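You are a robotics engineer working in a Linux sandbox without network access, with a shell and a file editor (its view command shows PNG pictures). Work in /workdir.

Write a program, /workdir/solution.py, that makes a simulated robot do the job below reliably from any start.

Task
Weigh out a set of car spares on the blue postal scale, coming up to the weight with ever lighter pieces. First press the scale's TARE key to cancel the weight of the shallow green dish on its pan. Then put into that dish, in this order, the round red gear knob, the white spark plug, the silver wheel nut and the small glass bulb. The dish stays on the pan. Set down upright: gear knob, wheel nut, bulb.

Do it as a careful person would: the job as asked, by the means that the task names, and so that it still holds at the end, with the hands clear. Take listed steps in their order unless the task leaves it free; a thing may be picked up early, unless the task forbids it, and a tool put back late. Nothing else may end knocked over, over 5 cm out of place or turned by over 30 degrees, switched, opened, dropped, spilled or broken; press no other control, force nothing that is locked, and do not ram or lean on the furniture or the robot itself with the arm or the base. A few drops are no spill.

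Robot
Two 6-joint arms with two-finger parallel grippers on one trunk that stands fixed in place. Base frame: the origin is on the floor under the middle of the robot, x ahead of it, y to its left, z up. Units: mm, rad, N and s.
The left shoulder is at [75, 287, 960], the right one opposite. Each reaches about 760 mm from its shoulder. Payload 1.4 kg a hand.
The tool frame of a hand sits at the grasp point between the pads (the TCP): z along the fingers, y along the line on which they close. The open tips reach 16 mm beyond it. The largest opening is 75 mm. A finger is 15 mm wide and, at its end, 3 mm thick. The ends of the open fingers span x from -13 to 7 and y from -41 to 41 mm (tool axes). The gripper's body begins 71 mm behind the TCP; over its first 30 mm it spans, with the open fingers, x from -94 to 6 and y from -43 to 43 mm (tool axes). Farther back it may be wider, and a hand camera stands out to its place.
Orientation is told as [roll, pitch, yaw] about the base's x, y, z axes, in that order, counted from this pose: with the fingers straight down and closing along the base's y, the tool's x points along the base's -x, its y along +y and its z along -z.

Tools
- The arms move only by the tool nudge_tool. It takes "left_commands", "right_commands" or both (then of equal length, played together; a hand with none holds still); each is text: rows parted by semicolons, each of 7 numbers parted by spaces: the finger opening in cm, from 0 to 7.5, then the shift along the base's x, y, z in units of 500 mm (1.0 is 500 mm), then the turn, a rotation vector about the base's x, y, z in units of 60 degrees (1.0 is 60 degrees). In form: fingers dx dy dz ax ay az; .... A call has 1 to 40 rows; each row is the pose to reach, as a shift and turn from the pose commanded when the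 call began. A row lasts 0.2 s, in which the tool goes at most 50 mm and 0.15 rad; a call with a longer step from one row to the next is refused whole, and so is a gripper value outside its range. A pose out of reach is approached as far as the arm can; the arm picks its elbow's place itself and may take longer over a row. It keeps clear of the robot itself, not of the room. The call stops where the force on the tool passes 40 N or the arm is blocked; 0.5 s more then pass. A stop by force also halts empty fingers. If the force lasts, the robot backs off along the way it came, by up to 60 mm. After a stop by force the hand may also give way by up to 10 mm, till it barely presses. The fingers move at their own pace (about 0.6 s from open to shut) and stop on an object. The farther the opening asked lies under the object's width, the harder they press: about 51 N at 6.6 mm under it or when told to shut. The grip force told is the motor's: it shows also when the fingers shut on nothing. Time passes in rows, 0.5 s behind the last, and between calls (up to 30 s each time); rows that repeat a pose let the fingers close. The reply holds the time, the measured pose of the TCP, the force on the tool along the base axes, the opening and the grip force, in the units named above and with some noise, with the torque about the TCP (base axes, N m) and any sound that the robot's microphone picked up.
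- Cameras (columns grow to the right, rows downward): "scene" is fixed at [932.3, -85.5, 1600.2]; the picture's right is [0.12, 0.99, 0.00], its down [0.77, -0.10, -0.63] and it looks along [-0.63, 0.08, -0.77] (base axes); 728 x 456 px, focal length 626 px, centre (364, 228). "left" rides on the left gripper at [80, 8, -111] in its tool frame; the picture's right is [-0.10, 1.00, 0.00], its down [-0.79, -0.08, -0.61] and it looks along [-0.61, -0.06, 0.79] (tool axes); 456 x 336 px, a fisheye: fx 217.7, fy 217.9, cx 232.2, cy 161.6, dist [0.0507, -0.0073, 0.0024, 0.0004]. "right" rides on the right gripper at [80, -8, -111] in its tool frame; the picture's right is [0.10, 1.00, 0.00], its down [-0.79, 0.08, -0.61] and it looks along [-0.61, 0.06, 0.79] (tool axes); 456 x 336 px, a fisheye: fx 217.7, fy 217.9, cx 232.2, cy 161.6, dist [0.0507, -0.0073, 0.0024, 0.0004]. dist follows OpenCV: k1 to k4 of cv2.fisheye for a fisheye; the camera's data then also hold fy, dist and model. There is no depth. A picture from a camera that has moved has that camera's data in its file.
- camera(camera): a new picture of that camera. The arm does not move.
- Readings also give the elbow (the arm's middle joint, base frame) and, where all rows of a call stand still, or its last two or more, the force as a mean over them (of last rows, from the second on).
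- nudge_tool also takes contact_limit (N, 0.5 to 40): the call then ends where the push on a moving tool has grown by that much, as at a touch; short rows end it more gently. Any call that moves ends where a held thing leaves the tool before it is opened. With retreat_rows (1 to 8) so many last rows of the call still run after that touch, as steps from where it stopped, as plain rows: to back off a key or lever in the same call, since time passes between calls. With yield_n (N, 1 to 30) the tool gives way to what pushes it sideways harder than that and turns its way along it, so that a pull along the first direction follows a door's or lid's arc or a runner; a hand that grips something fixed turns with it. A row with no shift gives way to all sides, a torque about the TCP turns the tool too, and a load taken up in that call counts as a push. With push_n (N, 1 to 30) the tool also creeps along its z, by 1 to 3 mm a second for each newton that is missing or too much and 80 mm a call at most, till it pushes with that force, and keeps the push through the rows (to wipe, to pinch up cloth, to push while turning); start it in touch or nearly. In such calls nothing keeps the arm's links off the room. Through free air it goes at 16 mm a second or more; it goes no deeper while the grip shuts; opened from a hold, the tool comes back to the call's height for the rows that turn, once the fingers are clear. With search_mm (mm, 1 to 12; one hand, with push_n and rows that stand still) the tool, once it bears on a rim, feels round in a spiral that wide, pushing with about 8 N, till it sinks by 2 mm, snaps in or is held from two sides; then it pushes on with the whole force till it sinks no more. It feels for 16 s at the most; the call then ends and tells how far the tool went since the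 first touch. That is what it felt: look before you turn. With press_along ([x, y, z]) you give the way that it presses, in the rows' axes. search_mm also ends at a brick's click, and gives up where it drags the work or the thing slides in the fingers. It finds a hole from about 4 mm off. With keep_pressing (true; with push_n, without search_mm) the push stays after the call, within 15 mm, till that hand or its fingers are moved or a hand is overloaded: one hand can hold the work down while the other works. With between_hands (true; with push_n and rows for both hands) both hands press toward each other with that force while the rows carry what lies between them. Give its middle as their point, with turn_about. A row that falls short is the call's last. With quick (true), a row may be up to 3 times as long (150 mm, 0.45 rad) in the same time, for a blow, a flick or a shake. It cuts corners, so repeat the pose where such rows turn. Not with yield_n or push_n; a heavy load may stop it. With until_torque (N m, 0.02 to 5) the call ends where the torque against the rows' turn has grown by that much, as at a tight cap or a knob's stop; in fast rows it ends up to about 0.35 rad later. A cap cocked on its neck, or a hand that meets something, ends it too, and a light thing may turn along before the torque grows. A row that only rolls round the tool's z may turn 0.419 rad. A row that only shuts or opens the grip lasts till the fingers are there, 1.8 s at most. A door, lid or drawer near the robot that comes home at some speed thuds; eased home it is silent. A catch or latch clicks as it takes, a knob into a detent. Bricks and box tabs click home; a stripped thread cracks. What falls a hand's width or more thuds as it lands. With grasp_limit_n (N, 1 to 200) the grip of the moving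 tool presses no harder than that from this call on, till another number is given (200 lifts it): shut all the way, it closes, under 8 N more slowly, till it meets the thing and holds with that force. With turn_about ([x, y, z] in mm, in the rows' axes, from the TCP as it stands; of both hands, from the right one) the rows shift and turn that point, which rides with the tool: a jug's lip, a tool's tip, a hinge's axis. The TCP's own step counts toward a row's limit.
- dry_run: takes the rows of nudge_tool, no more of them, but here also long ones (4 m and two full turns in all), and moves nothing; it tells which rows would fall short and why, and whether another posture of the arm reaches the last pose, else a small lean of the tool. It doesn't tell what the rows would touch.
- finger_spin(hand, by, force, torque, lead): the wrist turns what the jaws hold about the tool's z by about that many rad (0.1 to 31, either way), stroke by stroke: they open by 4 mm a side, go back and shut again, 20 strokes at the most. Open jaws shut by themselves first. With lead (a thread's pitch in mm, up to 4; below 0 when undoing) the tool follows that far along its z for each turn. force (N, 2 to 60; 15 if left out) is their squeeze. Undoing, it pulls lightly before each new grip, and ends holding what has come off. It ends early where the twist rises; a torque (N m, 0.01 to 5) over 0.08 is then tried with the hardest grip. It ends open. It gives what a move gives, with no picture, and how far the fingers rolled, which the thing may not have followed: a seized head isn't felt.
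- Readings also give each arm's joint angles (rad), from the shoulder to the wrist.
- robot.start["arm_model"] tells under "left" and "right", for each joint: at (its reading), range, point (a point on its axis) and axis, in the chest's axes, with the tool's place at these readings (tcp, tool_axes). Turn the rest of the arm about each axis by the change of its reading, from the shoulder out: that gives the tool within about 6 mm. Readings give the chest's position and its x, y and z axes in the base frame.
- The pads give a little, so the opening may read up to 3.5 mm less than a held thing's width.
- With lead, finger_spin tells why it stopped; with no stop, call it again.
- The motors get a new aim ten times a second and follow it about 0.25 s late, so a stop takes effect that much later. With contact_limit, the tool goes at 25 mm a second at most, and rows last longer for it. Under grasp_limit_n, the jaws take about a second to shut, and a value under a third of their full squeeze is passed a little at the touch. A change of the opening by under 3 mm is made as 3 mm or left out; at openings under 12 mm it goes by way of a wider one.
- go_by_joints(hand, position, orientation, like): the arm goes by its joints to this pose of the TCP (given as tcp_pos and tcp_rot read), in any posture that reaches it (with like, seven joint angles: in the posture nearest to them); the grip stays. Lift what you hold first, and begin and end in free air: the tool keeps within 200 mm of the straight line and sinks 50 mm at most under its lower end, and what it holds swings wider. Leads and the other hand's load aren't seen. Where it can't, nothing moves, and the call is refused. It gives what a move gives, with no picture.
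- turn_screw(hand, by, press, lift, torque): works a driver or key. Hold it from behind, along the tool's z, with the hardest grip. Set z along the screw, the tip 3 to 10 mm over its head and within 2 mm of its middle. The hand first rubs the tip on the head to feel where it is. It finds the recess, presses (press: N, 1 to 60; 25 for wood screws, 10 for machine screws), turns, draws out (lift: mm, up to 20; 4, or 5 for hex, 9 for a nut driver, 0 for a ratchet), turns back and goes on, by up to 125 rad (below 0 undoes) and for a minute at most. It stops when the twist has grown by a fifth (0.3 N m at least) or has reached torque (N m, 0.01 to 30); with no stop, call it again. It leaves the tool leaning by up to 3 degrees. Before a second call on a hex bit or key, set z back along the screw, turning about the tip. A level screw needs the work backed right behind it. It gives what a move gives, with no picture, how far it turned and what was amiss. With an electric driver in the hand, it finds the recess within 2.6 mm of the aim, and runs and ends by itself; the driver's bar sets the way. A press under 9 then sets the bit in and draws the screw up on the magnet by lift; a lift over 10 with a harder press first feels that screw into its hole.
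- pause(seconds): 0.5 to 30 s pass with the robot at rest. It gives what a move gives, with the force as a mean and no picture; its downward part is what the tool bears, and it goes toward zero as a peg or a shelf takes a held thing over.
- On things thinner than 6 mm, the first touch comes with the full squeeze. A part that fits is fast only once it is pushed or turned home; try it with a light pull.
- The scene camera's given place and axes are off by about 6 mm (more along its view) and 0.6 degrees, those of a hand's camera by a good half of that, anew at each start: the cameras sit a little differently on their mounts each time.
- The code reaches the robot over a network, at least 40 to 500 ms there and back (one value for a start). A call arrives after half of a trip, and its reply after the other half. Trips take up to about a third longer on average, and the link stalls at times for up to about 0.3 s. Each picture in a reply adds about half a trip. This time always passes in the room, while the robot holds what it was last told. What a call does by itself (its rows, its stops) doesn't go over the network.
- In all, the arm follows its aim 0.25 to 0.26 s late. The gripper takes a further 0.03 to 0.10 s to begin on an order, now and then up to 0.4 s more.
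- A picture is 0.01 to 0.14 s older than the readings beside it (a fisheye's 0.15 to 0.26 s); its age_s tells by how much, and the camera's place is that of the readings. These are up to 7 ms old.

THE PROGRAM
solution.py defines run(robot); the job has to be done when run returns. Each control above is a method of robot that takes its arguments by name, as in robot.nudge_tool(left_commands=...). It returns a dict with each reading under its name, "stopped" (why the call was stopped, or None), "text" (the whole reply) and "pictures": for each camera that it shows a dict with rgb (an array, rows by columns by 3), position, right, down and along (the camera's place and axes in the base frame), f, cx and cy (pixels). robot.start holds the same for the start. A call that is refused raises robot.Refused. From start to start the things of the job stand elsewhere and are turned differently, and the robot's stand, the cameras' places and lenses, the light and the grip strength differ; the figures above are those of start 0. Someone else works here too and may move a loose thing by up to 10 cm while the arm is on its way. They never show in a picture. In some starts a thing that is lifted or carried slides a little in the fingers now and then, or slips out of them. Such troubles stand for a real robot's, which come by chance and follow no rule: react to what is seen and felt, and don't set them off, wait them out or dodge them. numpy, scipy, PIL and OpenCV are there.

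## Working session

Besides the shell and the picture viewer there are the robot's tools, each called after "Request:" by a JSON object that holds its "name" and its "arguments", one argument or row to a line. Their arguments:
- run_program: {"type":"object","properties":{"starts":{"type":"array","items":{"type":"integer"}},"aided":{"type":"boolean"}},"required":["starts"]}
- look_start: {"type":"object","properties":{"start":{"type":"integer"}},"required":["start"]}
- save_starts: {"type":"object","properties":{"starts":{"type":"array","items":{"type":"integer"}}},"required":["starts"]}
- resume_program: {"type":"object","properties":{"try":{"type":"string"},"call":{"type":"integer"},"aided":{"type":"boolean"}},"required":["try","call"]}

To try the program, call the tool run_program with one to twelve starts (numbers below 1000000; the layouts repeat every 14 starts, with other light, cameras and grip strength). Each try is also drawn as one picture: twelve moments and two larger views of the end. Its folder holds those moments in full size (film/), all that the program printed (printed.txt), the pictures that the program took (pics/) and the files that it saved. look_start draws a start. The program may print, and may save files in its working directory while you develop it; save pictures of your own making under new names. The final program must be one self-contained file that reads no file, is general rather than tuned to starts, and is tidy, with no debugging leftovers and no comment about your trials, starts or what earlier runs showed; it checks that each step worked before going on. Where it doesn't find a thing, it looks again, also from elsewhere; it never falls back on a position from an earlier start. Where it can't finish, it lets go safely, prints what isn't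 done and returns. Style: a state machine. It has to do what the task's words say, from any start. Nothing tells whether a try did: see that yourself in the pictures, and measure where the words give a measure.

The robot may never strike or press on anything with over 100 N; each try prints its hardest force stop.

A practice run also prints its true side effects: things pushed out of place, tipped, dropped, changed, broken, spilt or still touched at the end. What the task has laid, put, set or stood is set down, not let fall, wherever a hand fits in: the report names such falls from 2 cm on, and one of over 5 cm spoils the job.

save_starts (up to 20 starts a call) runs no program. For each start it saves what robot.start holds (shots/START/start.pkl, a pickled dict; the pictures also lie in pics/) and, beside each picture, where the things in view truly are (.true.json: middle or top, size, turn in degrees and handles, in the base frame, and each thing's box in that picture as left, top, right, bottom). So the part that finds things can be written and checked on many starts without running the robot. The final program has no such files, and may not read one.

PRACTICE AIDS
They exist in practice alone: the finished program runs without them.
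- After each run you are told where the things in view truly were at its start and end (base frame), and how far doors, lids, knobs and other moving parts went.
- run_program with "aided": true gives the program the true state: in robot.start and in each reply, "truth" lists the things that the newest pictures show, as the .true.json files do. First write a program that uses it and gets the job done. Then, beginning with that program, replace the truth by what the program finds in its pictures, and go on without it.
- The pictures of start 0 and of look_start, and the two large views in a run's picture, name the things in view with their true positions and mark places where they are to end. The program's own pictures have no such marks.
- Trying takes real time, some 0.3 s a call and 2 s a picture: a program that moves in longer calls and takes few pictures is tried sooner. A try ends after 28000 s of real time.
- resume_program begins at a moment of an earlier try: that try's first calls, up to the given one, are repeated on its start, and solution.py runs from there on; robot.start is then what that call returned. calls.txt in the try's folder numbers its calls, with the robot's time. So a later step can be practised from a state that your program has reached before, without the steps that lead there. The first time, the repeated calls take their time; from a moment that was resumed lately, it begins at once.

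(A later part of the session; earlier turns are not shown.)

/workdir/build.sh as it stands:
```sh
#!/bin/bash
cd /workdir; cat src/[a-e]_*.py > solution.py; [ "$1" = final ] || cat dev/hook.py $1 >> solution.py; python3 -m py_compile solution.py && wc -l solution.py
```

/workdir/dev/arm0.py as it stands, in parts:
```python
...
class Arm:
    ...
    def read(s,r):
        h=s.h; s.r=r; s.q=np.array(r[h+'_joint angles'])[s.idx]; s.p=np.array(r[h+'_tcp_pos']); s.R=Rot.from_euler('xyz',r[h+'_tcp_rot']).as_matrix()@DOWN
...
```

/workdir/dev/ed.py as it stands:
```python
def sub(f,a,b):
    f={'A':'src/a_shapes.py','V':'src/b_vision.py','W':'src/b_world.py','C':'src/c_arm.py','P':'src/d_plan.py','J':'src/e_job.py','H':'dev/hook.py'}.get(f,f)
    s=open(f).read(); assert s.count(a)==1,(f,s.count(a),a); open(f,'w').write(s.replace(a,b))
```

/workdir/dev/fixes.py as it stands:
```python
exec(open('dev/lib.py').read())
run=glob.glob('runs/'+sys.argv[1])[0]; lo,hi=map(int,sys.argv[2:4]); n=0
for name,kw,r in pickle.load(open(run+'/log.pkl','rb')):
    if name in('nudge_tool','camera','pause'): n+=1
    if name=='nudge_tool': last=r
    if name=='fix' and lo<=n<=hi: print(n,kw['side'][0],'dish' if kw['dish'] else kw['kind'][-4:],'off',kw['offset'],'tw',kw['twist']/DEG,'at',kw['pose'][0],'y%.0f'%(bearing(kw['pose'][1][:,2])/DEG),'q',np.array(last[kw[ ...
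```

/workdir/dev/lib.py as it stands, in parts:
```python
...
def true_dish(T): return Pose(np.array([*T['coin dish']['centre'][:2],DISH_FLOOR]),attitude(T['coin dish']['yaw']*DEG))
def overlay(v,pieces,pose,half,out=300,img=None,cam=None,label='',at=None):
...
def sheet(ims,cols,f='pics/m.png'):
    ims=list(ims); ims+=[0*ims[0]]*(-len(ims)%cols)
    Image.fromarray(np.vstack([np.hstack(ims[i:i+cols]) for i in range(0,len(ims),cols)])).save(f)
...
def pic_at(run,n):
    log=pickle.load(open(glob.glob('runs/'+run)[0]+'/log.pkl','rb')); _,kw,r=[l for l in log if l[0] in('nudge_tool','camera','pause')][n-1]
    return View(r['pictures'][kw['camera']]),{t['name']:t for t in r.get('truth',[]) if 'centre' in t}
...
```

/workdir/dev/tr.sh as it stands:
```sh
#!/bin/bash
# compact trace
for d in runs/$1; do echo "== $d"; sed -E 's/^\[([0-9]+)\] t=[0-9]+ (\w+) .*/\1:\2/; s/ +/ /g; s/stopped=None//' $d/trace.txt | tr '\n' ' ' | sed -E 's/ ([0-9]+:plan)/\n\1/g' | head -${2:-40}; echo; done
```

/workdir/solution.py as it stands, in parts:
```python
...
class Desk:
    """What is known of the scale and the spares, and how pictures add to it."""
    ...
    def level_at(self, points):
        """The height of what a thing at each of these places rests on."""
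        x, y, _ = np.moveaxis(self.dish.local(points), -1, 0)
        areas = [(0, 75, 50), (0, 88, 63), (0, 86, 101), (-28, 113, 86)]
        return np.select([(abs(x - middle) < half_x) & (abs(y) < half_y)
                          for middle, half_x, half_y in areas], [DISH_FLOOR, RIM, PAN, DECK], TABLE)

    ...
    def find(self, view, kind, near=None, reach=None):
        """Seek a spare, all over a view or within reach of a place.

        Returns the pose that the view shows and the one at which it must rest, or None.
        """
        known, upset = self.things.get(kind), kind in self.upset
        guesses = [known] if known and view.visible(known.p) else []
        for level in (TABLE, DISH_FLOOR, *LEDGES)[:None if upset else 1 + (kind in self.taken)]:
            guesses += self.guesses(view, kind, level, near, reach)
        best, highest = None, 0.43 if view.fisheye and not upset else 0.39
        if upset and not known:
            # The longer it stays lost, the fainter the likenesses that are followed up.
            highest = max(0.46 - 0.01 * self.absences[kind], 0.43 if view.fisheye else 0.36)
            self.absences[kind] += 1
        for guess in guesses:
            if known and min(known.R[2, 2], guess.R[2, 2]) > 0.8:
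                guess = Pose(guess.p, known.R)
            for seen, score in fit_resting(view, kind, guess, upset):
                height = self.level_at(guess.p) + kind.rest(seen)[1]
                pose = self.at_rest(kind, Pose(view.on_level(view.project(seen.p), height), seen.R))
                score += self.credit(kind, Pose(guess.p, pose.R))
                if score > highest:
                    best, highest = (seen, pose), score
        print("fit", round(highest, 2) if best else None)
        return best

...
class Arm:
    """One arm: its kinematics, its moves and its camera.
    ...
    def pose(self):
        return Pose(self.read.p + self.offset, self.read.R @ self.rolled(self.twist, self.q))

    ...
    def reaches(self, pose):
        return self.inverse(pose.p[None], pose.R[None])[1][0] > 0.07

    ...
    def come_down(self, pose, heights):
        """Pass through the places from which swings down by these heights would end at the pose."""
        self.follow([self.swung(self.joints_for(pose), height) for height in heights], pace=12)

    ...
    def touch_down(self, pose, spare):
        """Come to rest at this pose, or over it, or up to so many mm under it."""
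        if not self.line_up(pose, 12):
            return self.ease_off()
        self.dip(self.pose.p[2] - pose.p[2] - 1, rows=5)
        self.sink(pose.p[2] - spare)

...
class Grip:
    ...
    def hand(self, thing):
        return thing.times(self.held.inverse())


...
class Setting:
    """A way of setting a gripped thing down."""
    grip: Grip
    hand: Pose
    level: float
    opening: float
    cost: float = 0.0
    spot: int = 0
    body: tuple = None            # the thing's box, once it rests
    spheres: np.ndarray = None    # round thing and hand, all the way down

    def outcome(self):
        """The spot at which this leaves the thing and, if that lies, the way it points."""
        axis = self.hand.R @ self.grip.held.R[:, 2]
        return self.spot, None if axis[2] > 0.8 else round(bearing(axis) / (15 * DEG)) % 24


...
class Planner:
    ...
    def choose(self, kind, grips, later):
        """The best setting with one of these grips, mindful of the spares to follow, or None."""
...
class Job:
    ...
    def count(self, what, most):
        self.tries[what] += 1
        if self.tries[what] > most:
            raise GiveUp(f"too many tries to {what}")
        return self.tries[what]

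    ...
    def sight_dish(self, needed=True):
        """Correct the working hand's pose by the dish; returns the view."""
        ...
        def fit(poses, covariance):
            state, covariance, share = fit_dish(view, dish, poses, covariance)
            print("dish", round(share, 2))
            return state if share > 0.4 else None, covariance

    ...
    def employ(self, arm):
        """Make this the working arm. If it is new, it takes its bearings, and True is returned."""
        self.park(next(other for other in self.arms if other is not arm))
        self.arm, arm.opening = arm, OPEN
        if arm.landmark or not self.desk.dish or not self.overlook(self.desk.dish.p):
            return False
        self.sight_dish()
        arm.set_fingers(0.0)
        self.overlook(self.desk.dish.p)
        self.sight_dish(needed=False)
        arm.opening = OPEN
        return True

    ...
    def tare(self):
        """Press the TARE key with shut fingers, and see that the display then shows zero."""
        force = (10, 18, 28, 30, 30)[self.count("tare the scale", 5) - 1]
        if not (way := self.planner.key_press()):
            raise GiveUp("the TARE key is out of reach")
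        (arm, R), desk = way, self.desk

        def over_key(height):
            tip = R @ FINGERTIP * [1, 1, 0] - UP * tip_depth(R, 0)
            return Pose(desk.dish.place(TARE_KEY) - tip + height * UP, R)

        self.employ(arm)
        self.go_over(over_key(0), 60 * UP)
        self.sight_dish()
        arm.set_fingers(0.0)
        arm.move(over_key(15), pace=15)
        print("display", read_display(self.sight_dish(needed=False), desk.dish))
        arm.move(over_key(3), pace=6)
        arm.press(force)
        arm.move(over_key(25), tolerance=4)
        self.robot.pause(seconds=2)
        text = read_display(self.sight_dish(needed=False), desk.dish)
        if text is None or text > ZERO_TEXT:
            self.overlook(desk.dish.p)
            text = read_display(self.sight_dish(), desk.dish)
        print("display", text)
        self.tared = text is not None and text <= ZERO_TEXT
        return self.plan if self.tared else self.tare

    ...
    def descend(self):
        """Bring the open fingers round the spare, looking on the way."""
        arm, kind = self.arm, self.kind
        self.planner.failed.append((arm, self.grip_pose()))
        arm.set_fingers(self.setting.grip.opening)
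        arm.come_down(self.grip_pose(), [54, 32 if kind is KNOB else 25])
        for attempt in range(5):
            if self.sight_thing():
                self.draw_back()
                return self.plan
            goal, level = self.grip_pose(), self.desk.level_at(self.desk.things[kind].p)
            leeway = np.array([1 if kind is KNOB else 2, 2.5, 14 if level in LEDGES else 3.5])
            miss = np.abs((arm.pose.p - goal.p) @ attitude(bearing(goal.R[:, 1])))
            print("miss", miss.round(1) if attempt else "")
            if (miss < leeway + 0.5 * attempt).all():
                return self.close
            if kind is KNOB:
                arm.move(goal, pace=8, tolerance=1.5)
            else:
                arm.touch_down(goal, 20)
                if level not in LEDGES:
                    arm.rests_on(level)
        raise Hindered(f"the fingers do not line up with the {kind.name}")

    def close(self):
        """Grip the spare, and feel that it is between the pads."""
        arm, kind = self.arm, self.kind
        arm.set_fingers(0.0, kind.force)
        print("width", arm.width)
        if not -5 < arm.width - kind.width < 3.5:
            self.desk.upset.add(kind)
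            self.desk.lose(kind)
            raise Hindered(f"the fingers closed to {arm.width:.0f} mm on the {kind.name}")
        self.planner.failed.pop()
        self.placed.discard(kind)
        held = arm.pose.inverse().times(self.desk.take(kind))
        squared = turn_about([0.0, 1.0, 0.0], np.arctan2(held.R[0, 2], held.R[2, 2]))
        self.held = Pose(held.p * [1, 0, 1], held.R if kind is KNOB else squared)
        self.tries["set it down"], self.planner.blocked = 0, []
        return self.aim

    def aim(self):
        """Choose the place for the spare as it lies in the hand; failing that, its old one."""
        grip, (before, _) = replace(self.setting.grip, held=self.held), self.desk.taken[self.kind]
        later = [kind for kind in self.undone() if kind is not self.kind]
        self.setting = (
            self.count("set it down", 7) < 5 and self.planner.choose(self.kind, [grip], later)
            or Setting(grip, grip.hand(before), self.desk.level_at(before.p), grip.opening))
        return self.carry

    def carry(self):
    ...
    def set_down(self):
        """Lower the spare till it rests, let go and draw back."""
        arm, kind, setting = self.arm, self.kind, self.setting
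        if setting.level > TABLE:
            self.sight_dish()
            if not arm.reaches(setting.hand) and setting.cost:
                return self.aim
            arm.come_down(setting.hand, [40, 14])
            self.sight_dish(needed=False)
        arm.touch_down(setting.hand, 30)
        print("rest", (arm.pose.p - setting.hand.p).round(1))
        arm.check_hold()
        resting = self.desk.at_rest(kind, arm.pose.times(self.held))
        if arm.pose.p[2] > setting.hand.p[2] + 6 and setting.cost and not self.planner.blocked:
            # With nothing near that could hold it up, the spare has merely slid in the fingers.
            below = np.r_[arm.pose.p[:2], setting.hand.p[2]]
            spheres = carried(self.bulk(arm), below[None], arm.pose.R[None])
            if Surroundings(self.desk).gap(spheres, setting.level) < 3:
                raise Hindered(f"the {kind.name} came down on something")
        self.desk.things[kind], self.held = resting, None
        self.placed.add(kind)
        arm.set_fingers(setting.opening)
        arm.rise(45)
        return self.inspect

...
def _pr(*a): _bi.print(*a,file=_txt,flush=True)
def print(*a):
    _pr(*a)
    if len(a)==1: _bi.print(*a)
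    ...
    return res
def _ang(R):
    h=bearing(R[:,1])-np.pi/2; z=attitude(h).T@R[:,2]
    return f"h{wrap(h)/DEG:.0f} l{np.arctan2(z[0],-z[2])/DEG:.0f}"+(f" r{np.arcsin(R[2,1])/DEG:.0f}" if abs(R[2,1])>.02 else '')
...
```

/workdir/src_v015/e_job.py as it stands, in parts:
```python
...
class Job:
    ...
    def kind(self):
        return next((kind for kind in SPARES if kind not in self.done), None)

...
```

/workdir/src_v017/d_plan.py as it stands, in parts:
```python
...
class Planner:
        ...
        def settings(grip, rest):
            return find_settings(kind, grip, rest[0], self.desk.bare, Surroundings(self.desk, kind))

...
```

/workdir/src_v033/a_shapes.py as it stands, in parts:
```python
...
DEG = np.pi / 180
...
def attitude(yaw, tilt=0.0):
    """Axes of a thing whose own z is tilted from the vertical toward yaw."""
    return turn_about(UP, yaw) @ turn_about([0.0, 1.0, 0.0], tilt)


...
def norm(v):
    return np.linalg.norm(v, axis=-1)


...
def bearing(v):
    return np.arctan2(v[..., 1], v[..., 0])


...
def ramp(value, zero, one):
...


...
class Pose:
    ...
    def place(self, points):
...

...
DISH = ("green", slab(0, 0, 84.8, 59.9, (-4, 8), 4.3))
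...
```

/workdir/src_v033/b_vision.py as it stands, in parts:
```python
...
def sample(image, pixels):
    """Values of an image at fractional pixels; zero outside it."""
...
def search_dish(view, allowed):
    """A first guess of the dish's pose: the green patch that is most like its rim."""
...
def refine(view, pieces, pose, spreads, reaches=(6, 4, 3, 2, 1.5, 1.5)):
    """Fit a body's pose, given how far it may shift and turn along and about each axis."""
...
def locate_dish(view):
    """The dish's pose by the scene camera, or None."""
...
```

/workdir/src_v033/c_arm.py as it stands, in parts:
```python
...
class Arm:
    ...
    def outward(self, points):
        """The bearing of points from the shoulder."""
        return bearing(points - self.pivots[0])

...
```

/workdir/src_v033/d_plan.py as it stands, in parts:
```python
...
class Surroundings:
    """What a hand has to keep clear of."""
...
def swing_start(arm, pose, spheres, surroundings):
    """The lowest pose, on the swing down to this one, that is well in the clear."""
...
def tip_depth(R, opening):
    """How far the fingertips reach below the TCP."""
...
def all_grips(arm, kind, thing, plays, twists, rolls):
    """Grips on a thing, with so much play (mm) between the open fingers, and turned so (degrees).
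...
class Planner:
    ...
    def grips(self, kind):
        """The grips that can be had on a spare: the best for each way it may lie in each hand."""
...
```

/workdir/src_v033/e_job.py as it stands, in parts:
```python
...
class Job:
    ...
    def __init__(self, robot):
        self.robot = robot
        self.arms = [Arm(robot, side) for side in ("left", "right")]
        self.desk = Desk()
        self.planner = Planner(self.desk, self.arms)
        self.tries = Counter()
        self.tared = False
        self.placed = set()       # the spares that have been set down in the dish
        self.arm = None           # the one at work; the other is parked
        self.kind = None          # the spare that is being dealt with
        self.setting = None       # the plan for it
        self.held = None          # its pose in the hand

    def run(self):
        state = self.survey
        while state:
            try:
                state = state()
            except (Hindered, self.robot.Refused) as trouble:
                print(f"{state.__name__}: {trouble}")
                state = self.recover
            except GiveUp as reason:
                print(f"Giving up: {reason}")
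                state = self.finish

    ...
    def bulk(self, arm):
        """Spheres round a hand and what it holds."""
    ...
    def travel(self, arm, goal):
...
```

```bash
cd /workdir && cat > /tmp/e1.py <<'E'
exec(open('dev/ed.py').read())
sub('J','''            if not arm.reaches(setting.hand) and setting.cost:
                return self.aim
            arm.come_down(setting.hand, [40, 14])
            self.sight_dish(needed=False)
        arm.touch_down(setting.hand, 30)
        print("rest", (arm.pose.p - setting.hand.p).round(1))
''','''            if arm.reaches(setting.hand):
                arm.come_down(setting.hand, [40, 14])
                self.sight_dish(needed=False)
        if not arm.reaches(setting.hand) and not setting.last_resort:
            return self.aim
        arm.touch_down(setting.hand, 30)
''')
sub('J','''        if arm.pose.p[2] > setting.hand.p[2] + 6 and setting.cost and not self.planner.blocked:
''','''        early = arm.pose.p[2] > setting.hand.p[2] + 6
        if early and not setting.last_resort and not self.planner.blocked:
''')
sub('J','''        self.setting = (
            self.count("set it down", 7) < 5 and self.planner.choose(self.kind, [grip], later)
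            or Setting(grip, grip.hand(before), self.desk.level_at(before.p), grip.opening))
        return self.carry
''','''        hopeful = self.count("set it down", 7) < 5
        self.setting = self.planner.choose(self.kind, [grip], later) if hopeful else None
        if not self.setting:
            level = self.desk.level_at(before.p)
            self.setting = Setting(grip, grip.hand(before), level, grip.opening, last_resort=True)
        return self.carry
''')
sub('P','''    spheres: np.ndarray = None    # round thing and hand, all the way down
''','''    spheres: np.ndarray = None    # round thing and hand, all the way down
    last_resort: bool = False     # whether it only puts the thing back where it came from
''')
sub('J','''            print("dish", round(share, 2))
''','')
sub('J','''        print("display", read_display(self.sight_dish(needed=False), desk.dish))
''','''        self.sight_dish(needed=False)
''')
sub('J','''        print("display", text)
''','')
sub('J','''            print("miss", miss.round(1) if attempt else "")
''','')
sub('J','''        print("width", arm.width)
''','')
sub('W','''        print("fit", round(highest, 2) if best else None)
''','')
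sub('H','''def _ang(R):''','''_fd=fit_dish
def fit_dish(*a):
    r=_fd(*a); _pr('dish',round(r[2],2)); return r
_rd=read_display
def read_display(*a):
    r=_rd(*a); _pr('display',r); return r
_fr=fit_resting; _seen=[]
def fit_resting(*a):
    r=_fr(*a); _seen.extend(r); return r
_df=Desk.find
def _find(self,*a):
    _seen.clear(); r=_df(self,*a); _pr('fit',r and round(next(s for p,s in _seen if p is r[0]),2)); return r
Desk.find=_find
_td=Arm.touch_down
def _touch(self,pose,spare):
    _td(self,pose,spare); _pr('rest',(self.pose.p-pose.p).round(1))
Arm.touch_down=_touch
_sf=Arm.set_fingers
def _fingers(self,opening,force=None):
    _sf(self,opening,force)
    if force: _pr('width',self.width)
Arm.set_fingers=_fingers
def _ang(R):''')
E
python3 /tmp/e1.py; ./build.sh final; awk 'length>100{print FILENAME":"FNR": "$0}' src/*.py; grep -n "print(" src/*.py; python3 -m pyflakes solution.py 2>&1 | head; python3 - <<'E'
import ast,re
s=open('/workdir/solution.py').read(); t=ast.parse(s)
names=set()
for n in ast.walk(t):
    if isinstance(n,(ast.FunctionDef,ast.ClassDef)): names.add(n.name)
    if isinstance(n,ast.Name) and isinstance(n.ctx,ast.Store): names.add(n.id)
    if isinstance(n,ast.Attribute) and isinstance(n.ctx,ast.Store): names.add(n.attr)
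print([n for n in names if len(re.findall(r'\b'+n+r'\b',s))<2])
E
```

```text
1900 solution.py
src/b_vision.py:102:         return ramp(cv2.morphologyEx(norm(change - shade), cv2.MORPH_CLOSE, np.ones((5, 5))), 0.1, 0.25)
src/b_vision.py:396:             marks = norm(sample(directions, base)[..., :2]) ** 2 + 0.3 * sample(view.maps["pale"], base)
src/d_plan.py:195:     R = attitude((np.round(arm.outward(spots[spot]) / (15 * DEG)) + twist) * 15 * DEG) @ attitudes[pick]
src/d_plan.py:197:     p[:, 2] = level + np.maximum(tip_depth(R, opening), np.max(-R[:, 2] @ held.place(kind.points).T, 1))
src/d_plan.py:265:             grips = all_grips(arm, kind, thing, (30, 21, 13, 7), range(0, 360, 15), range(-21, 22, 7))
src/d_plan.py:302:             firsts, onward = [setting for grip in grips[:40] for setting in settings(grip, tilt)], {}
src/e_job.py:312:         self.travel(arm, swing_start(arm, self.setting.hand, self.bulk(arm), Surroundings(self.desk)))
src/e_job.py:37:                print(f"{state.__name__}: {trouble}")
src/e_job.py:40:                print(f"Giving up: {reason}")
src/e_job.py:237:            print(f"The {kind.name} fell into the dish, and no hand fits in to set it down anew.")
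src/e_job.py:388:                print(f"finish: {trouble}")
src/e_job.py:390:        print("Not done: " + ", ".join(undone) if undone else "Done.")
python3.13: No module named pyflakes
[]
```

```bash
cd /workdir && cat > /tmp/e1.py <<'E'
exec(open('dev/ed.py').read())
sub('V','''        return ramp(cv2.morphologyEx(norm(change - shade), cv2.MORPH_CLOSE, np.ones((5, 5))), 0.1, 0.25)
''','''        amount = cv2.morphologyEx(norm(change - shade), cv2.MORPH_CLOSE, np.ones((5, 5)))
        return ramp(amount, 0.1, 0.25)
''')
sub('V','''            marks = norm(sample(directions, base)[..., :2]) ** 2 + 0.3 * sample(view.maps["pale"], base)
''','''            marks = (norm(sample(directions, base)[..., :2]) ** 2
                     + 0.3 * sample(view.maps["pale"], base))
''')
sub('P','''    R = attitude((np.round(arm.outward(spots[spot]) / (15 * DEG)) + twist) * 15 * DEG) @ attitudes[pick]
''','''    heading = (np.round(arm.outward(spots[spot]) / (15 * DEG)) + twist) * 15 * DEG
    R = attitude(heading) @ attitudes[pick]
''')
sub('P','''    p[:, 2] = level + np.maximum(tip_depth(R, opening), np.max(-R[:, 2] @ held.place(kind.points).T, 1))
''','''    depth = np.max(-R[:, 2] @ held.place(kind.points).T, 1)
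    p[:, 2] = level + np.maximum(tip_depth(R, opening), depth)
''')
sub('P','''            grips = all_grips(arm, kind, thing, (30, 21, 13, 7), range(0, 360, 15), range(-21, 22, 7))
''','''            grips = all_grips(arm, kind, thing, plays=(30, 21, 13, 7), twists=range(0, 360, 15),
                              rolls=range(-21, 22, 7))
''')
sub('P','''            firsts, onward = [setting for grip in grips[:40] for setting in settings(grip, tilt)], {}
''','''            firsts = [setting for grip in grips[:40] for setting in settings(grip, tilt)]
            onward = {}
''')
sub('J','''        self.travel(arm, swing_start(arm, self.setting.hand, self.bulk(arm), Surroundings(self.desk)))
''','''        goal = swing_start(arm, self.setting.hand, self.bulk(arm), Surroundings(self.desk))
        self.travel(arm, goal)
''')
sub('J','''        self.robot = robot
        self.arms''','''        self.robot = robot
        self.troubles = (Hindered, robot.Refused, ValueError, cv2.error)
        self.arms''')
s=open('src/e_job.py').read().replace('except (Hindered, self.robot.Refused) as','except self.troubles as'); open('src/e_job.py','w').write(s)
E
python3 /tmp/e1.py; ./build.sh; python3 -c "import solution"; python3 - <<'E'
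import glob
for f in sorted(glob.glob('/workdir/src/*.py')):
    for i,l in enumerate(open(f),1):
        if len(l.rstrip('\n'))>100: print(f,i,l)
E
```

```text
1983 solution.py
```

Request:
{"name": "run_program", "arguments": {
  "starts": [79,80,81,82,83,84,85,86,87,88,89,90],
  "aided": true
}}

```text
start 79: the program ran to its end; ended at 402 s after 151 calls; force stops 0; side effects: none; picture: runs/034_start79/film.png
truly, at the start (base frame, mm): postal scale tare key middle [410.0, -53.0, 809.0], slid to -0.0 (shut 0.0, open 3.0); gear knob middle [382.0, -218.0, 804.0], turned 89.0 degrees; coin dish top [521.0, 8.0, 819.0], turned 3.0 degrees; spark plug middle [536.0, -325.0, 789.0], turned -80.0 degrees; wheel nut middle [407.0, 171.0, 793.0], turned -90.0 degrees; tail lamp bulb middle [419.0, 302.0, 790.0], turned 169.0 degrees; postal scale middle [493.0, 6.0, 798.0], turned -87.0 degrees; coin dish middle [521.0, 8.0, 822.0], turned 3.0 degrees; rubber stamp middle [672.0, -94.0, 819.0], turned -87.0 degrees; envelope middle [686.0, 97.0, 782.0], turned -85.0 degrees
truly, at the end (base frame, mm): postal scale tare key middle [410.0, -53.0, 809.0], slid to -0.0 (shut 0.0, open 3.0); gear knob middle [470.0, -6.0, 844.0], turned 109.0 degrees; coin dish top [521.0, 8.0, 819.0], turned 3.0 degrees; spark plug middle [546.0, -15.0, 829.0], turned -90.0 degrees; wheel nut middle [513.0, 30.0, 833.0], turned -152.0 degrees; tail lamp bulb middle [568.0, 26.0, 830.0], turned 30.0 degrees; postal scale middle [493.0, 6.0, 798.0], turned -87.0 degrees; coin dish middle [521.0, 8.0, 822.0], turned 3.0 degrees
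truly, parts that move: postal scale tare key slides from 0 (shut) to 3 (open) mm: -0 at the start, -0 to 3 on the way, -0 at the end; postage meter print key slides from 0 (shut) to 3 (open) mm: -0 at the start, -0 to -0 on the way, -0 at the end; postage meter rate key slides from 0 (shut) to 3 (open) mm: -0 at the start, -0 to -0 on the way, -0 at the end
Done.

start 80: the program ran to its end; ended at 324 s after 139 calls; force stops 0; side effects: none; picture: runs/034_start80/film.png
truly, at the start (base frame, mm): postal scale tare key middle [420.0, -87.0, 809.0], slid to -0.0 (shut 0.0, open 3.0); gear knob middle [530.0, -215.0, 804.0], turned -160.0 degrees; coin dish top [537.0, -40.0, 819.0], turned -4.0 degrees; spark plug middle [437.0, -321.0, 789.0], turned 50.0 degrees; wheel nut middle [408.0, 201.0, 793.0], turned -65.0 degrees; tail lamp bulb middle [532.0, 122.0, 790.0], turned 120.0 degrees; postal scale middle [510.0, -38.0, 798.0], turned -94.0 degrees; coin dish middle [537.0, -40.0, 822.0], turned -4.0 degrees; rubber stamp middle [674.0, -160.0, 819.0], turned -94.0 degrees
truly, at the end (base frame, mm): postal scale tare key middle [420.0, -87.0, 809.0], slid to -0.0 (shut 0.0, open 3.0); gear knob middle [597.0, -35.0, 844.0], turned -160.0 degrees; coin dish top [537.0, -40.0, 819.0], turned -4.0 degrees; spark plug middle [520.0, -66.0, 829.0], turned 89.0 degrees; wheel nut middle [545.0, -26.0, 833.0], turned -92.0 degrees; tail lamp bulb middle [501.0, -24.0, 830.0], turned 60.0 degrees; postal scale middle [510.0, -38.0, 798.0], turned -94.0 degrees; coin dish middle [537.0, -40.0, 822.0], turned -4.0 degrees
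truly, parts that move: postal scale tare key slides from 0 (shut) to 3 (open) mm: -0 at the start, -0 to 3 on the way, -0 at the end; postage meter print key slides from 0 (shut) to 3 (open) mm: -0 at the start, -0 to -0 on the way, -0 at the end; postage meter rate key slides from 0 (shut) to 3 (open) mm: -0 at the start, -0 to -0 on the way, -0 at the end
Done.

start 81: the program ran to its end; ended at 386 s after 162 calls; force stops 0; side effects: none; picture: runs/034_start81/film.png
truly, at the start (base frame, mm): postal scale tare key middle [438.0, -24.0, 809.0], slid to -0.0 (shut 0.0, open 3.0); gear knob middle [412.0, -253.0, 804.0], turned 70.0 degrees; coin dish top [549.0, 36.0, 819.0], turned 3.0 degrees; spark plug middle [607.0, -190.0, 789.0], turned 49.0 degrees; wheel nut middle [428.0, 322.0, 793.0], turned 92.0 degrees; tail lamp bulb middle [592.0, 274.0, 790.0], turned -103.0 degrees; postal scale middle [522.0, 35.0, 798.0], turned -87.0 degrees; coin dish middle [549.0, 36.0, 822.0], turned 3.0 degrees
truly, at the end (base frame, mm): postal scale tare key middle [438.0, -24.0, 809.0], slid to -0.0 (shut 0.0, open 3.0); gear knob middle [500.0, 22.0, 844.0], turned 72.0 degrees; coin dish top [549.0, 37.0, 819.0], turned 3.0 degrees; spark plug middle [574.0, 11.0, 829.0], turned 104.0 degrees; wheel nut middle [543.0, 65.0, 833.0], turned -31.0 degrees; tail lamp bulb middle [594.0, 54.0, 830.0], turned -135.0 degrees; postal scale middle [522.0, 35.0, 798.0], turned -87.0 degrees; coin dish middle [549.0, 37.0, 822.0], turned 3.0 degrees
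truly, parts that move: postal scale tare key slides from 0 (shut) to 3 (open) mm: -0 at the start, -0 to 3 on the way, -0 at the end; postage meter print key slides from 0 (shut) to 3 (open) mm: -0 at the start, -0 to -0 on the way, -0 at the end; postage meter rate key slides from 0 (shut) to 3 (open) mm: -0 at the start, -0 to -0 on the way, -0 at the end
carry: stopped in row 6 (right hand): the held thing left the tool; the commanded pose is now the measured one
Done.

start 82: the program ran to its end; ended at 257 s after 111 calls; force stops 0; side effects: gear knob tipped; picture: runs/034_start82/film.png
truly, at the start (base frame, mm): postal scale tare key middle [389.0, 158.0, 809.0], slid to -0.0 (shut 0.0, open 3.0); gear knob middle [461.0, 51.0, 804.0], turned 43.0 degrees; coin dish top [443.0, 273.0, 819.0], turned 39.0 degrees; spark plug middle [612.0, 126.0, 789.0], turned -27.0 degrees; wheel nut middle [217.0, 409.0, 793.0], turned 40.0 degrees; tail lamp bulb middle [233.0, 468.0, 790.0], turned -117.0 degrees; coin dish middle [443.0, 273.0, 822.0], turned 39.0 degrees; postal scale middle [421.0, 255.0, 798.0], turned -51.0 degrees; envelope middle [524.0, 442.0, 782.0], turned -49.0 degrees; rubber stamp middle [624.0, 279.0, 819.0], turned -51.0 degrees; envelope middle [359.0, 644.0, 782.0], turned -55.0 degrees
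truly, at the end (base frame, mm): postal scale tare key middle [389.0, 158.0, 809.0], slid to -0.0 (shut 0.0, open 3.0); gear knob middle [447.0, 276.0, 839.0], turned -179.0 degrees; coin dish top [443.0, 273.0, 819.0], turned 39.0 degrees; spark plug middle [403.0, 276.0, 829.0], turned 143.0 degrees; wheel nut middle [217.0, 409.0, 793.0], turned 40.0 degrees; tail lamp bulb middle [233.0, 468.0, 790.0], turned -117.0 degrees; coin dish middle [443.0, 273.0, 822.0], turned 39.0 degrees; postal scale middle [421.0, 255.0, 798.0], turned -51.0 degrees; rubber stamp middle [624.0, 279.0, 819.0], turned -51.0 degrees; envelope middle [524.0, 442.0, 782.0], turned -49.0 degrees; ink cartridge middle [746.0, 352.0, 791.0], turned -41.0 degrees; postage meter print key middle [789.0, 497.0, 882.0], slid to -0.0 (shut 0.0, open 3.0); envelope middle [359.0, 644.0, 782.0], turned -55.0 degrees; report middle [828.0, 187.0, 782.0], turned -49.0 degrees; postage meter rate key middle [820.0, 522.0, 883.0], slid to -0.0 (shut 0.0, open 3.0)
truly, parts that move: postal scale tare key slides from 0 (shut) to 3 (open) mm: -0 at the start, -0 to 3 on the way, -0 at the end; postage meter print key slides from 0 (shut) to 3 (open) mm: -0 at the start, -0 to -0 on the way, -0 at the end; postage meter rate key slides from 0 (shut) to 3 (open) mm: -0 at the start, -0 to -0 on the way, -0 at the end
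survey: a pose is out of the left arm's reach
survey: a pose is out of the left arm's reach
survey: a pose is out of the left arm's reach
survey: a pose is out of the left arm's reach
survey: a pose is out of the left arm's reach
survey: a pose is out of the left arm's reach
survey: a pose is out of the left arm's reach
survey: a pose is out of the left arm's reach
survey: a pose is out of the left arm's reach
survey: a pose is out of the left arm's reach
survey: a pose is out of the left arm's reach
survey: a pose is out of the left arm's reach
survey: a pose is out of the left arm's reach
survey: a pose is out of the left arm's reach
survey: a pose is out of the left arm's reach
survey: a pose is out of the left arm's reach
survey: a pose is out of the left arm's reach
survey: a pose is out of the left arm's reach
survey: a pose is out of the left arm's reach
survey: a pose is out of the left arm's reach
survey: a pose is out of the left arm's reach
survey: a pose is out of the left arm's reach
survey: a pose is out of the left arm's reach
survey: a pose is out of the left arm's reach
survey: a pose is out of the left arm's reach
survey: a pose is out of the left arm's reach
survey: a pose is out of the left arm's reach
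survey: a pose is out of the left arm's reach
survey: a pose is out of the left arm's reach
survey: a pose is out of the left arm's reach
survey: a pose is out of the left arm's reach
Giving up: too many tries to recover
finish: a pose is out of the left arm's reach
Not done: gear knob, spark plug, wheel nut, bulb

start 83: the program ran to its end; ended at 406 s after 157 calls; force stops 0; side effects: none; picture: runs/034_start83/film.png
truly, at the start (base frame, mm): postal scale tare key middle [437.0, -99.0, 809.0], slid to -0.0 (shut 0.0, open 3.0); gear knob middle [396.0, -328.0, 804.0], turned 21.0 degrees; coin dish top [554.0, -49.0, 819.0], turned -2.0 degrees; spark plug middle [613.0, -364.0, 789.0], turned 17.0 degrees; wheel nut middle [548.0, 99.0, 793.0], turned -42.0 degrees; tail lamp bulb middle [625.0, 228.0, 790.0], turned -42.0 degrees; postal scale middle [526.0, -47.0, 798.0], turned -92.0 degrees; coin dish middle [554.0, -49.0, 822.0], turned -2.0 degrees; rubber stamp middle [694.0, -165.0, 819.0], turned -92.0 degrees
truly, at the end (base frame, mm): postal scale tare key middle [437.0, -99.0, 809.0], slid to -0.0 (shut 0.0, open 3.0); gear knob middle [609.0, -45.0, 844.0], turned 36.0 degrees; coin dish top [553.0, -49.0, 819.0], turned -2.0 degrees; spark plug middle [510.0, -46.0, 827.0], turned -178.0 degrees; wheel nut middle [558.0, -71.0, 833.0], turned 0.0 degrees; tail lamp bulb middle [545.0, -29.0, 830.0], turned -150.0 degrees
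truly, parts that move: postal scale tare key slides from 0 (shut) to 3 (open) mm: -0 at the start, -0 to 3 on the way, -0 at the end; postage meter print key slides from 0 (shut) to 3 (open) mm: -0 at the start, -0 to -0 on the way, -0 at the end; postage meter rate key slides from 0 (shut) to 3 (open) mm: -0 at the start, -0 to -0 on the way, -0 at the end
carry: stopped in row 8 (right hand): the held thing left the tool; the commanded pose is now the measured one
Done.

start 84: the program ran to its end; ended at 374 s after 156 calls; force stops 0; side effects: none; picture: runs/034_start84/film.png
truly, at the start (base frame, mm): postal scale tare key middle [410.0, -78.0, 809.0], slid to -0.0 (shut 0.0, open 3.0); gear knob middle [457.0, -282.0, 804.0], turned -74.0 degrees; coin dish top [523.0, -21.0, 819.0], turned 1.0 degrees; spark plug middle [524.0, -333.0, 789.0], turned -171.0 degrees; wheel nut middle [382.0, 277.0, 793.0], turned -122.0 degrees; tail lamp bulb middle [504.0, 308.0, 790.0], turned 75.0 degrees; postal scale middle [495.0, -22.0, 798.0], turned -89.0 degrees; coin dish middle [523.0, -21.0, 822.0], turned 1.0 degrees
truly, at the end (base frame, mm): postal scale tare key middle [410.0, -78.0, 809.0], slid to -0.0 (shut 0.0, open 3.0); gear knob middle [579.0, -25.0, 844.0], turned -62.0 degrees; coin dish top [523.0, -21.0, 819.0], turned 1.0 degrees; spark plug middle [502.0, -46.0, 829.0], turned 104.0 degrees; wheel nut middle [524.0, 0.0, 833.0], turned -166.0 degrees; tail lamp bulb middle [483.0, -3.0, 830.0], turned 45.0 degrees; postal scale middle [495.0, -22.0, 798.0], turned -89.0 degrees; coin dish middle [523.0, -21.0, 822.0], turned 1.0 degrees
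truly, parts that move: postal scale tare key slides from 0 (shut) to 3 (open) mm: -0 at the start, -0 to 3 on the way, -0 at the end; postage meter print key slides from 0 (shut) to 3 (open) mm: -0 at the start, -0 to -0 on the way, -0 at the end; postage meter rate key slides from 0 (shut) to 3 (open) mm: -0 at the start, -0 to -0 on the way, -0 at the end
Done.

start 85: the program ran to its end; ended at 336 s after 140 calls; force stops 0; side effects: none; picture: runs/034_start85/film.png
truly, at the start (base frame, mm): postal scale tare key middle [428.0, -89.0, 809.0], slid to -0.0 (shut 0.0, open 3.0); gear knob middle [514.0, -207.0, 804.0], turned -4.0 degrees; coin dish top [539.0, -27.0, 819.0], turned 3.0 degrees; spark plug middle [435.0, -241.0, 789.0], turned 22.0 degrees; wheel nut middle [410.0, 206.0, 793.0], turned 153.0 degrees; tail lamp bulb middle [489.0, 155.0, 790.0], turned 111.0 degrees; postal scale middle [511.0, -29.0, 798.0], turned -87.0 degrees; coin dish middle [539.0, -27.0, 822.0], turned 3.0 degrees
truly, at the end (base frame, mm): postal scale tare key middle [428.0, -89.0, 809.0], slid to -0.0 (shut 0.0, open 3.0); gear knob middle [594.0, -29.0, 844.0], turned -4.0 degrees; coin dish top [539.0, -29.0, 819.0], turned 4.0 degrees; spark plug middle [516.0, -55.0, 829.0], turned 105.0 degrees; wheel nut middle [543.0, -10.0, 833.0], turned 135.0 degrees; tail lamp bulb middle [498.0, -16.0, 830.0], turned 44.0 degrees; postal scale middle [511.0, -29.0, 798.0], turned -87.0 degrees; coin dish middle [539.0, -29.0, 822.0], turned 4.0 degrees
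truly, parts that move: postal scale tare key slides from 0 (shut) to 3 (open) mm: -0 at the start, -0 to 3 on the way, -0 at the end; postage meter print key slides from 0 (shut) to 3 (open) mm: -0 at the start, -0 to -0 on the way, -0 at the end; postage meter rate key slides from 0 (shut) to 3 (open) mm: -0 at the start, -0 to -0 on the way, -0 at the end
Done.

start 86: the program ran to its end; ended at 339 s after 142 calls; force stops 0; side effects: none; picture: runs/034_start86/film.png
truly, at the start (base frame, mm): postal scale tare key middle [475.0, -63.0, 809.0], slid to -0.0 (shut 0.0, open 3.0); gear knob middle [552.0, -313.0, 804.0], turned 3.0 degrees; coin dish top [587.0, -5.0, 819.0], turned 1.0 degrees; spark plug middle [606.0, -154.0, 789.0], turned -39.0 degrees; wheel nut middle [511.0, 272.0, 793.0], turned -51.0 degrees; tail lamp bulb middle [567.0, 138.0, 790.0], turned 25.0 degrees; postal scale middle [560.0, -6.0, 798.0], turned -89.0 degrees; coin dish middle [587.0, -5.0, 822.0], turned 1.0 degrees
truly, at the end (base frame, mm): postal scale tare key middle [475.0, -63.0, 809.0], slid to -0.0 (shut 0.0, open 3.0); gear knob middle [649.0, -21.0, 844.0], turned 17.0 degrees; coin dish top [588.0, -4.0, 819.0], turned 1.0 degrees; spark plug middle [565.0, -29.0, 829.0], turned -92.0 degrees; wheel nut middle [609.0, 14.0, 833.0], turned -103.0 degrees; tail lamp bulb middle [553.0, 11.0, 830.0], turned 74.0 degrees
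truly, parts that move: postal scale tare key slides from 0 (shut) to 3 (open) mm: -0 at the start, -0 to 3 on the way, -0 at the end; postage meter print key slides from 0 (shut) to 3 (open) mm: -0 at the start, -0 to -0 on the way, -0 at the end
Done.

start 87: the program ran to its end; ended at 417 s after 167 calls; force stops 0; side effects: none; picture: runs/034_start87/film.png
truly, at the start (base frame, mm): postal scale tare key middle [453.0, -86.0, 809.0], slid to -0.0 (shut 0.0, open 3.0); gear knob middle [485.0, -282.0, 804.0], turned -46.0 degrees; coin dish top [562.0, -22.0, 819.0], turned 5.0 degrees; spark plug middle [627.0, -232.0, 789.0], turned 67.0 degrees; wheel nut middle [429.0, 262.0, 793.0], turned -2.0 degrees; tail lamp bulb middle [515.0, 219.0, 790.0], turned -17.0 degrees; postal scale middle [534.0, -24.0, 798.0], turned -85.0 degrees; coin dish middle [562.0, -22.0, 822.0], turned 5.0 degrees
truly, at the end (base frame, mm): postal scale tare key middle [453.0, -86.0, 809.0], slid to -0.0 (shut 0.0, open 3.0); gear knob middle [622.0, -23.0, 844.0], turned -16.0 degrees; coin dish top [562.0, -22.0, 819.0], turned 5.0 degrees; spark plug middle [543.0, -50.0, 829.0], turned 105.0 degrees; wheel nut middle [566.0, -3.0, 833.0], turned -60.0 degrees; tail lamp bulb middle [514.0, -17.0, 830.0], turned -150.0 degrees
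truly, parts that move: postal scale tare key slides from 0 (shut) to 3 (open) mm: -0 at the start, -0 to 3 on the way, -0 at the end; postage meter print key slides from 0 (shut) to 3 (open) mm: -0 at the start, -0 to -0 on the way, -0 at the end; postage meter rate key slides from 0 (shut) to 3 (open) mm: -0 at the start, -0 to -0 on the way, -0 at the end
descend: the spark plug is not where it was
Done.

start 88: the program ran to its end; ended at 288 s after 140 calls; force stops 0; side effects: none; picture: runs/034_start88/film.png
truly, at the start (base frame, mm): postal scale tare key middle [464.0, -158.0, 809.0], slid to -0.0 (shut 0.0, open 3.0); gear knob middle [522.0, -289.0, 804.0], turned -90.0 degrees; coin dish top [583.0, -114.0, 819.0], turned -5.0 degrees; spark plug middle [619.0, -379.0, 789.0], turned -1.0 degrees; wheel nut middle [514.0, 46.0, 793.0], turned 121.0 degrees; tail lamp bulb middle [553.0, 217.0, 790.0], turned -152.0 degrees; postal scale middle [555.0, -112.0, 798.0], turned -95.0 degrees; coin dish middle [583.0, -114.0, 822.0], turned -5.0 degrees; rubber stamp middle [717.0, -238.0, 819.0], turned -95.0 degrees
truly, at the end (base frame, mm): postal scale tare key middle [464.0, -158.0, 809.0], slid to -0.0 (shut 0.0, open 3.0); gear knob middle [637.0, -132.0, 844.0], turned -75.0 degrees; coin dish top [583.0, -114.0, 819.0], turned -5.0 degrees; spark plug middle [578.0, -113.0, 829.0], turned -180.0 degrees; wheel nut middle [535.0, -137.0, 833.0], turned 135.0 degrees; tail lamp bulb middle [540.0, -86.0, 830.0], turned -150.0 degrees; postal scale middle [555.0, -112.0, 798.0], turned -95.0 degrees; coin dish middle [583.0, -114.0, 822.0], turned -5.0 degrees
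truly, parts that move: postal scale tare key slides from 0 (shut) to 3 (open) mm: -0 at the start, -0 to 3 on the way, -0 at the end; postage meter print key slides from 0 (shut) to 3 (open) mm: -0 at the start, -0 to -0 on the way, -0 at the end
Done.

start 89: the program ran to its end; ended at 357 s after 149 calls; force stops 0; side effects: none; picture: runs/034_start89/film.png
truly, at the start (base frame, mm): postal scale tare key middle [492.0, -54.0, 809.0], slid to -0.0 (shut 0.0, open 3.0); gear knob middle [640.0, -182.0, 804.0], turned -45.0 degrees; coin dish top [601.0, 11.0, 819.0], turned 5.0 degrees; spark plug middle [534.0, -292.0, 789.0], turned -154.0 degrees; wheel nut middle [521.0, 242.0, 793.0], turned -18.0 degrees; tail lamp bulb middle [548.0, 168.0, 790.0], turned -127.0 degrees; postal scale middle [573.0, 9.0, 798.0], turned -85.0 degrees; coin dish middle [601.0, 11.0, 822.0], turned 5.0 degrees
truly, at the end (base frame, mm): postal scale tare key middle [492.0, -54.0, 809.0], slid to -0.0 (shut 0.0, open 3.0); gear knob middle [641.0, -1.0, 844.0], turned -36.0 degrees; coin dish top [600.0, 12.0, 819.0], turned 5.0 degrees; spark plug middle [574.0, 36.0, 829.0], turned -76.0 degrees; wheel nut middle [596.0, 1.0, 833.0], turned -15.0 degrees; tail lamp bulb middle [553.0, -10.0, 830.0], turned -136.0 degrees
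truly, parts that move: postal scale tare key slides from 0 (shut) to 3 (open) mm: -0 at the start, -0 to 3 on the way, -0 at the end; postage meter print key slides from 0 (shut) to 3 (open) mm: -0 at the start, -0 to -0 on the way, -0 at the end; postage meter rate key slides from 0 (shut) to 3 (open) mm: -0 at the start, -0 to -0 on the way, -0 at the end
Done.

start 90: the program ran to its end; ended at 348 s after 139 calls; force stops 0; side effects: none; picture: runs/034_start90/film.png
truly, at the start (base frame, mm): postal scale tare key middle [402.0, -47.0, 809.0], slid to -0.0 (shut 0.0, open 3.0); gear knob middle [453.0, -233.0, 804.0], turned -2.0 degrees; coin dish top [511.0, 18.0, 819.0], turned 5.0 degrees; spark plug middle [555.0, -200.0, 789.0], turned 170.0 degrees; wheel nut middle [430.0, 162.0, 793.0], turned 72.0 degrees; tail lamp bulb middle [394.0, 325.0, 790.0], turned -15.0 degrees; postal scale middle [484.0, 15.0, 798.0], turned -85.0 degrees; coin dish middle [511.0, 18.0, 822.0], turned 5.0 degrees; rubber stamp middle [665.0, -80.0, 819.0], turned -85.0 degrees; envelope middle [674.0, 111.0, 782.0], turned -83.0 degrees
truly, at the end (base frame, mm): postal scale tare key middle [402.0, -47.0, 809.0], slid to -0.0 (shut 0.0, open 3.0); gear knob middle [457.0, 27.0, 844.0], turned 13.0 degrees; coin dish top [512.0, 18.0, 819.0], turned 5.0 degrees; spark plug middle [518.0, -7.0, 829.0], turned 105.0 degrees; wheel nut middle [506.0, 35.0, 833.0], turned 135.0 degrees; tail lamp bulb middle [550.0, 41.0, 830.0], turned -136.0 degrees; postal scale middle [484.0, 15.0, 798.0], turned -85.0 degrees; coin dish middle [512.0, 18.0, 822.0], turned 5.0 degrees
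truly, parts that move: postal scale tare key slides from 0 (shut) to 3 (open) mm: -0 at the start, -0 to 3 on the way, -0 at the end; postage meter print key slides from 0 (shut) to 3 (open) mm: -0 at the start, -0 to -0 on the way, -0 at the end; postage meter rate key slides from 0 (shut) to 3 (open) mm: -0 at the start, -0 to -0 on the way, -0 at the end
Done.
```

```bash
cd /workdir && cp -r src src_v034; dev/tr.sh '034*start82' 12 | cut -c1-620; python3 dev/rep.py '034*start82' | cut -c1-150;  python3 dev/fixes.py '034*start82' 0 112 | cut -c1-150
```

```text
== runs/034_start82
0:survey fit 0.86 fit 0.66 fit 0.4 fit 0.39 1:tare dish 0.91 dish 0.97 dish 0.9 dish 0.82  ['heard: click'] dish 0.84 display None dish 0.98 display 33
20:plan  l h-30 l7 o75 [432. 54. 810.]>h-30 l7 c0/2 at [-35. -30. 30.] 20:approach fit 0.95 22:descend fit 0.91 fit 0.91 30:close width 43.2 31:aim  l >h-30 l7 c0/2 at [-35. -30. 30.] 31:carry 33:set_down dish 0.95 dish 0.97 rest [ 1.6 -1. 2.8] 42:inspect fit 0.92 43:survey fit 0.81 fit 0.66 fit 0.44 fit 0.41
45:plan  l h-118 l-8 r14 o37 [582. 119. 789.]>h45 l-8 c24/29 at [-15. 30. 9.] 45:approach fit 0.76 47:descend fit 0.68 rest [-0.2 -0.3 2.4] fit 0.65 rest [ 1.1 1.2 -1.1] fit 0.62 rest [-1. 0.3 1.6] fit 0.69 73:close width 14.6 74:aim  l >h45 l-8 c24/30 at [-15. 24. 9.] 74:carry 76:set_down dish 0.97 dish 0.98 rest [0.4 0.3 0.6] 85:inspect fit 0.76 86:survey fit 0.78 fit 0.49 fit 0.43 fit 0.42
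88:plan  l h45 l-7 o66 [407. 231. 850.]>h-60 l-8 c5/21 at [-45. -30. 30.] 88:approach fit 0.92 90:descend fit 0.91 fit 0.92 96:close width 42.9 97:aim  l >h90 l-8 c5/10 at [-55. 24. 30.] 97:carry 99:set_down dish 0.62 dish 0.29 rest [ 1.1 -1.3 -6.2] 110:inspect fit 0.82 111:survey survey: a pose is out of the left arm's reach 111:recover 111:survey survey: a pose is out of the left arm's reach 111:recover 111:survey survey: a pose is out of the left arm's reach 111:recover 111:survey survey: a pose is out of the left arm's reach 111:recover 111:survey survey: a pose is out of the left arm's reach 111:recover 111:
034_start82 [5 0]t68 [-29  28]t0 [-90 248]t0 [-40 284]t0 minfit 0.39 mindish 0.29 plans 3 grips 3 Not done: gear knob, spark plug, wheel nut, bulb
  102-111 inspect/knob: knob [ 447  276  839 -179   68] d[ -2 -20]
  102-111 inspect/knob: plug [403 276 829 143   0] d[-6  4]
4 l dish off [-34.1   5.8   4.7] tw [ 1.1 -2.8 -0.5] at [412.9 278.4 820. ] y-4 q [0.06, -0.04, 0.0, 1.96, 1.14, 1.57, -0.01]
7 l dish off [-34.3   5.6   4.1] tw [ 1.3 -2.9 -0.7] at [412.9 278.4 820. ] y-4 q [0.08, 0.13, 0.0, 1.79, 1.18, 1.6, 0.02]
9 l dish off [-34.8   0.5  -0.6] tw [ 0.1 -3.2 -0.5] at [412.9 278.4 820. ] y-4 q [0.41, 0.44, 0.0, 1.65, 0.92, 1.59, -0.03]
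12 l dish off [-34.9  -0.1   1.2] tw [ 0.6 -3.1 -0.2] at [412.9 278.4 820. ] y-4 q [0.39, 0.5, 0.0, 1.74, 0.78, 1.57, -0.05]
18 l dish off [-34.8   1.2   0.8] tw [ 0.6 -3.1 -0.3] at [412.9 278.4 820. ] y-4 q [0.39, 0.49, 0.0, 1.72, 0.82, 1.58, -0.03]
20 l dish off [-34.2   4.7   5.1] tw [ 1.3 -3.1 -0.4] at [412.9 278.4 820. ] y-4 q [0.07, 0.13, 0.0, 1.78, 1.19, 1.58, 0.01]
22 l knob off [-34.2   3.5   3.1] tw [ 1.4 -3.1 -0.4] at [431.9  54.3 810. ] y0 q [0.56, 1.0, 0.0, 0.7, 1.37, 1.61, 0.04]
25 l knob off [-33.3   0.9   2.7] tw [ 1.  -2.6 -0.6] at [431.9  54.5 810. ] y0 q [0.56, 0.98, 0.0, 0.93, 1.08, 1.6, 0.03]
30 l knob off [-32.7   0.4   0.6] tw [ 0.9 -2.3 -0.5] at [431.8  54.5 810. ] y0 q [0.55, 1.01, 0.0, 0.99, 1.05, 1.59, 0.02]
34 l dish off [-32.6   5.3   6. ] tw [ 1.9 -2.6  0. ] at [412.9 278.4 820. ] y-4 q [0.2, 0.46, 0.0, 1.58, 0.9, 1.54, -0.34]
36 l dish off [-32.3   5.8   4.6] tw [ 1.6 -2.6 -0.3] at [412.9 278.4 820. ] y-4 q [0.22, 0.55, 0.0, 1.61, 0.87, 1.57, -0.3]
47 l plug off [-24.1  -0.5   1.3] tw [ 1.7 -3.  -0.4] at [580.4 119.9 789. ] y-118 q [0.45, 1.23, 0.0, 0.35, 1.35, 1.72, -1.61]
50 l plug off [-29.3   1.9  -0.9] tw [ 1.8 -4.7 -0.4] at [580.8 119.7 789. ] y-118 q [0.43, 1.13, 0.0, 0.77, 0.99, 1.72, -1.6]
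56 l plug off [-25.   -0.7  -1.5] tw [ 1.9 -3.4 -0. ] at [580.4 120.  789. ] y-119 q [0.44, 1.33, 0.0, 0.45, 1.2, 1.73, -1.63]
65 l plug off [-28.2   1.9   0.9] tw [ 1.8 -2.6  0.5] at [580.5 119.9 789. ] y-119 q [0.43, 1.19, 0.0, 0.74, 1.01, 1.72, -1.65]
73 l plug off [-28.5   2.8   1. ] tw [ 1.7 -2.6  0.5] at [580.5 119.9 789. ] y-119 q [0.43, 1.19, 0.0, 0.74, 1.0, 1.71, -1.64]
77 l dish off [-31.3   7.7   4.2] tw [ 2.7 -3.  -0.2] at [412.9 278.3 820. ] y-4 q [-0.07, 0.48, 0.0, 1.46, 1.15, 1.52, 0.73]
79 l dish off [-28.7   6.6   3.5] tw [ 1.8 -2.4 -0.4] at [412.9 278.4 820. ] y-4 q [-0.04, 0.67, 0.0, 1.5, 1.1, 1.53, 0.73]
90 l knob off [-28.5   6.2   1.5] tw [ 1.8 -2.4 -0.4] at [407.1 231.8 850. ] y0 q [0.08, 0.7, 0.0, 1.11, 1.48, 1.5, 0.85]
93 l knob off [-28.8   7.8   1.2] tw [ 2.  -2.5 -0.3] at [407.1 231.6 850. ] y0 q [0.09, 0.64, 0.0, 1.39, 1.16, 1.5, 0.86]
96 l knob off [-28.5   6.6   0.3] tw [ 1.8 -2.4 -0.3] at [407.1 231.7 850. ] y0 q [0.09, 0.73, 0.0, 1.38, 1.17, 1.5, 0.87]
100 l dish off [ 13.3  18.  -21.1] tw [-0.2 -3.1  0.7] at [475.4 252.5 820. ] y117 q [-0.14, 0.65, 0.0, 1.32, 1.12, 1.48, 1.43]
102 l dish off [ 13.3  18.  -21.1] tw [-0.2 -3.1  0.7] at [475.4 252.5 820. ] y117 q [-0.14, 0.53, 0.0, 1.56, 1.09, 1.43, 1.44]
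```

```bash
cd /workdir && cat > /tmp/t.py <<'E'
exec(open('dev/lib.py').read())
ims=[]
for n in (1,45,88):
    v,T=pic_at('034*start82',n); d=locate_dish(v); g=search_dish(v,lambda p:True); td=true_dish(T); r,s=refine(v,[DISH],g,[20,20,20,0,0,.1])
    print(n,v.pose.p,d and (d.p,bearing(d.R[:,0])/DEG),s,td.p, refine(v,[DISH],td,[20,20,20,0,0,.1])[1])
    ims.append(overlay(v,[DISH],r,60,400,at=td.p))
sheet(ims,3); a=np.array(Image.open('pics/m.png')); Image.fromarray(np.hstack([a,cv2.resize(v.rgb.astype(np.uint8),(638,400))])).save('pics/m.png')
E
python3 /tmp/t.py
```

```text
1 [1177.9 -232.2 1562.6] (array([412.9, 278.4, 820. ]), np.float64(38.55038940343581)) 0.8892559814453125 [443. 273. 820.] 0.64
45 [1177.9 -232.2 1562.6] (array([412.9, 278.4, 820. ]), np.float64(38.60586533076494)) 0.891776123046875 [443. 273. 820.] 0.8063902791341145
88 [1177.9 -232.2 1562.6] (array([475.6, 252.6, 820. ]), np.float64(-51.10642601297768)) 0.5652235412597656 [443. 273. 820.] 0.6744292195638021
```

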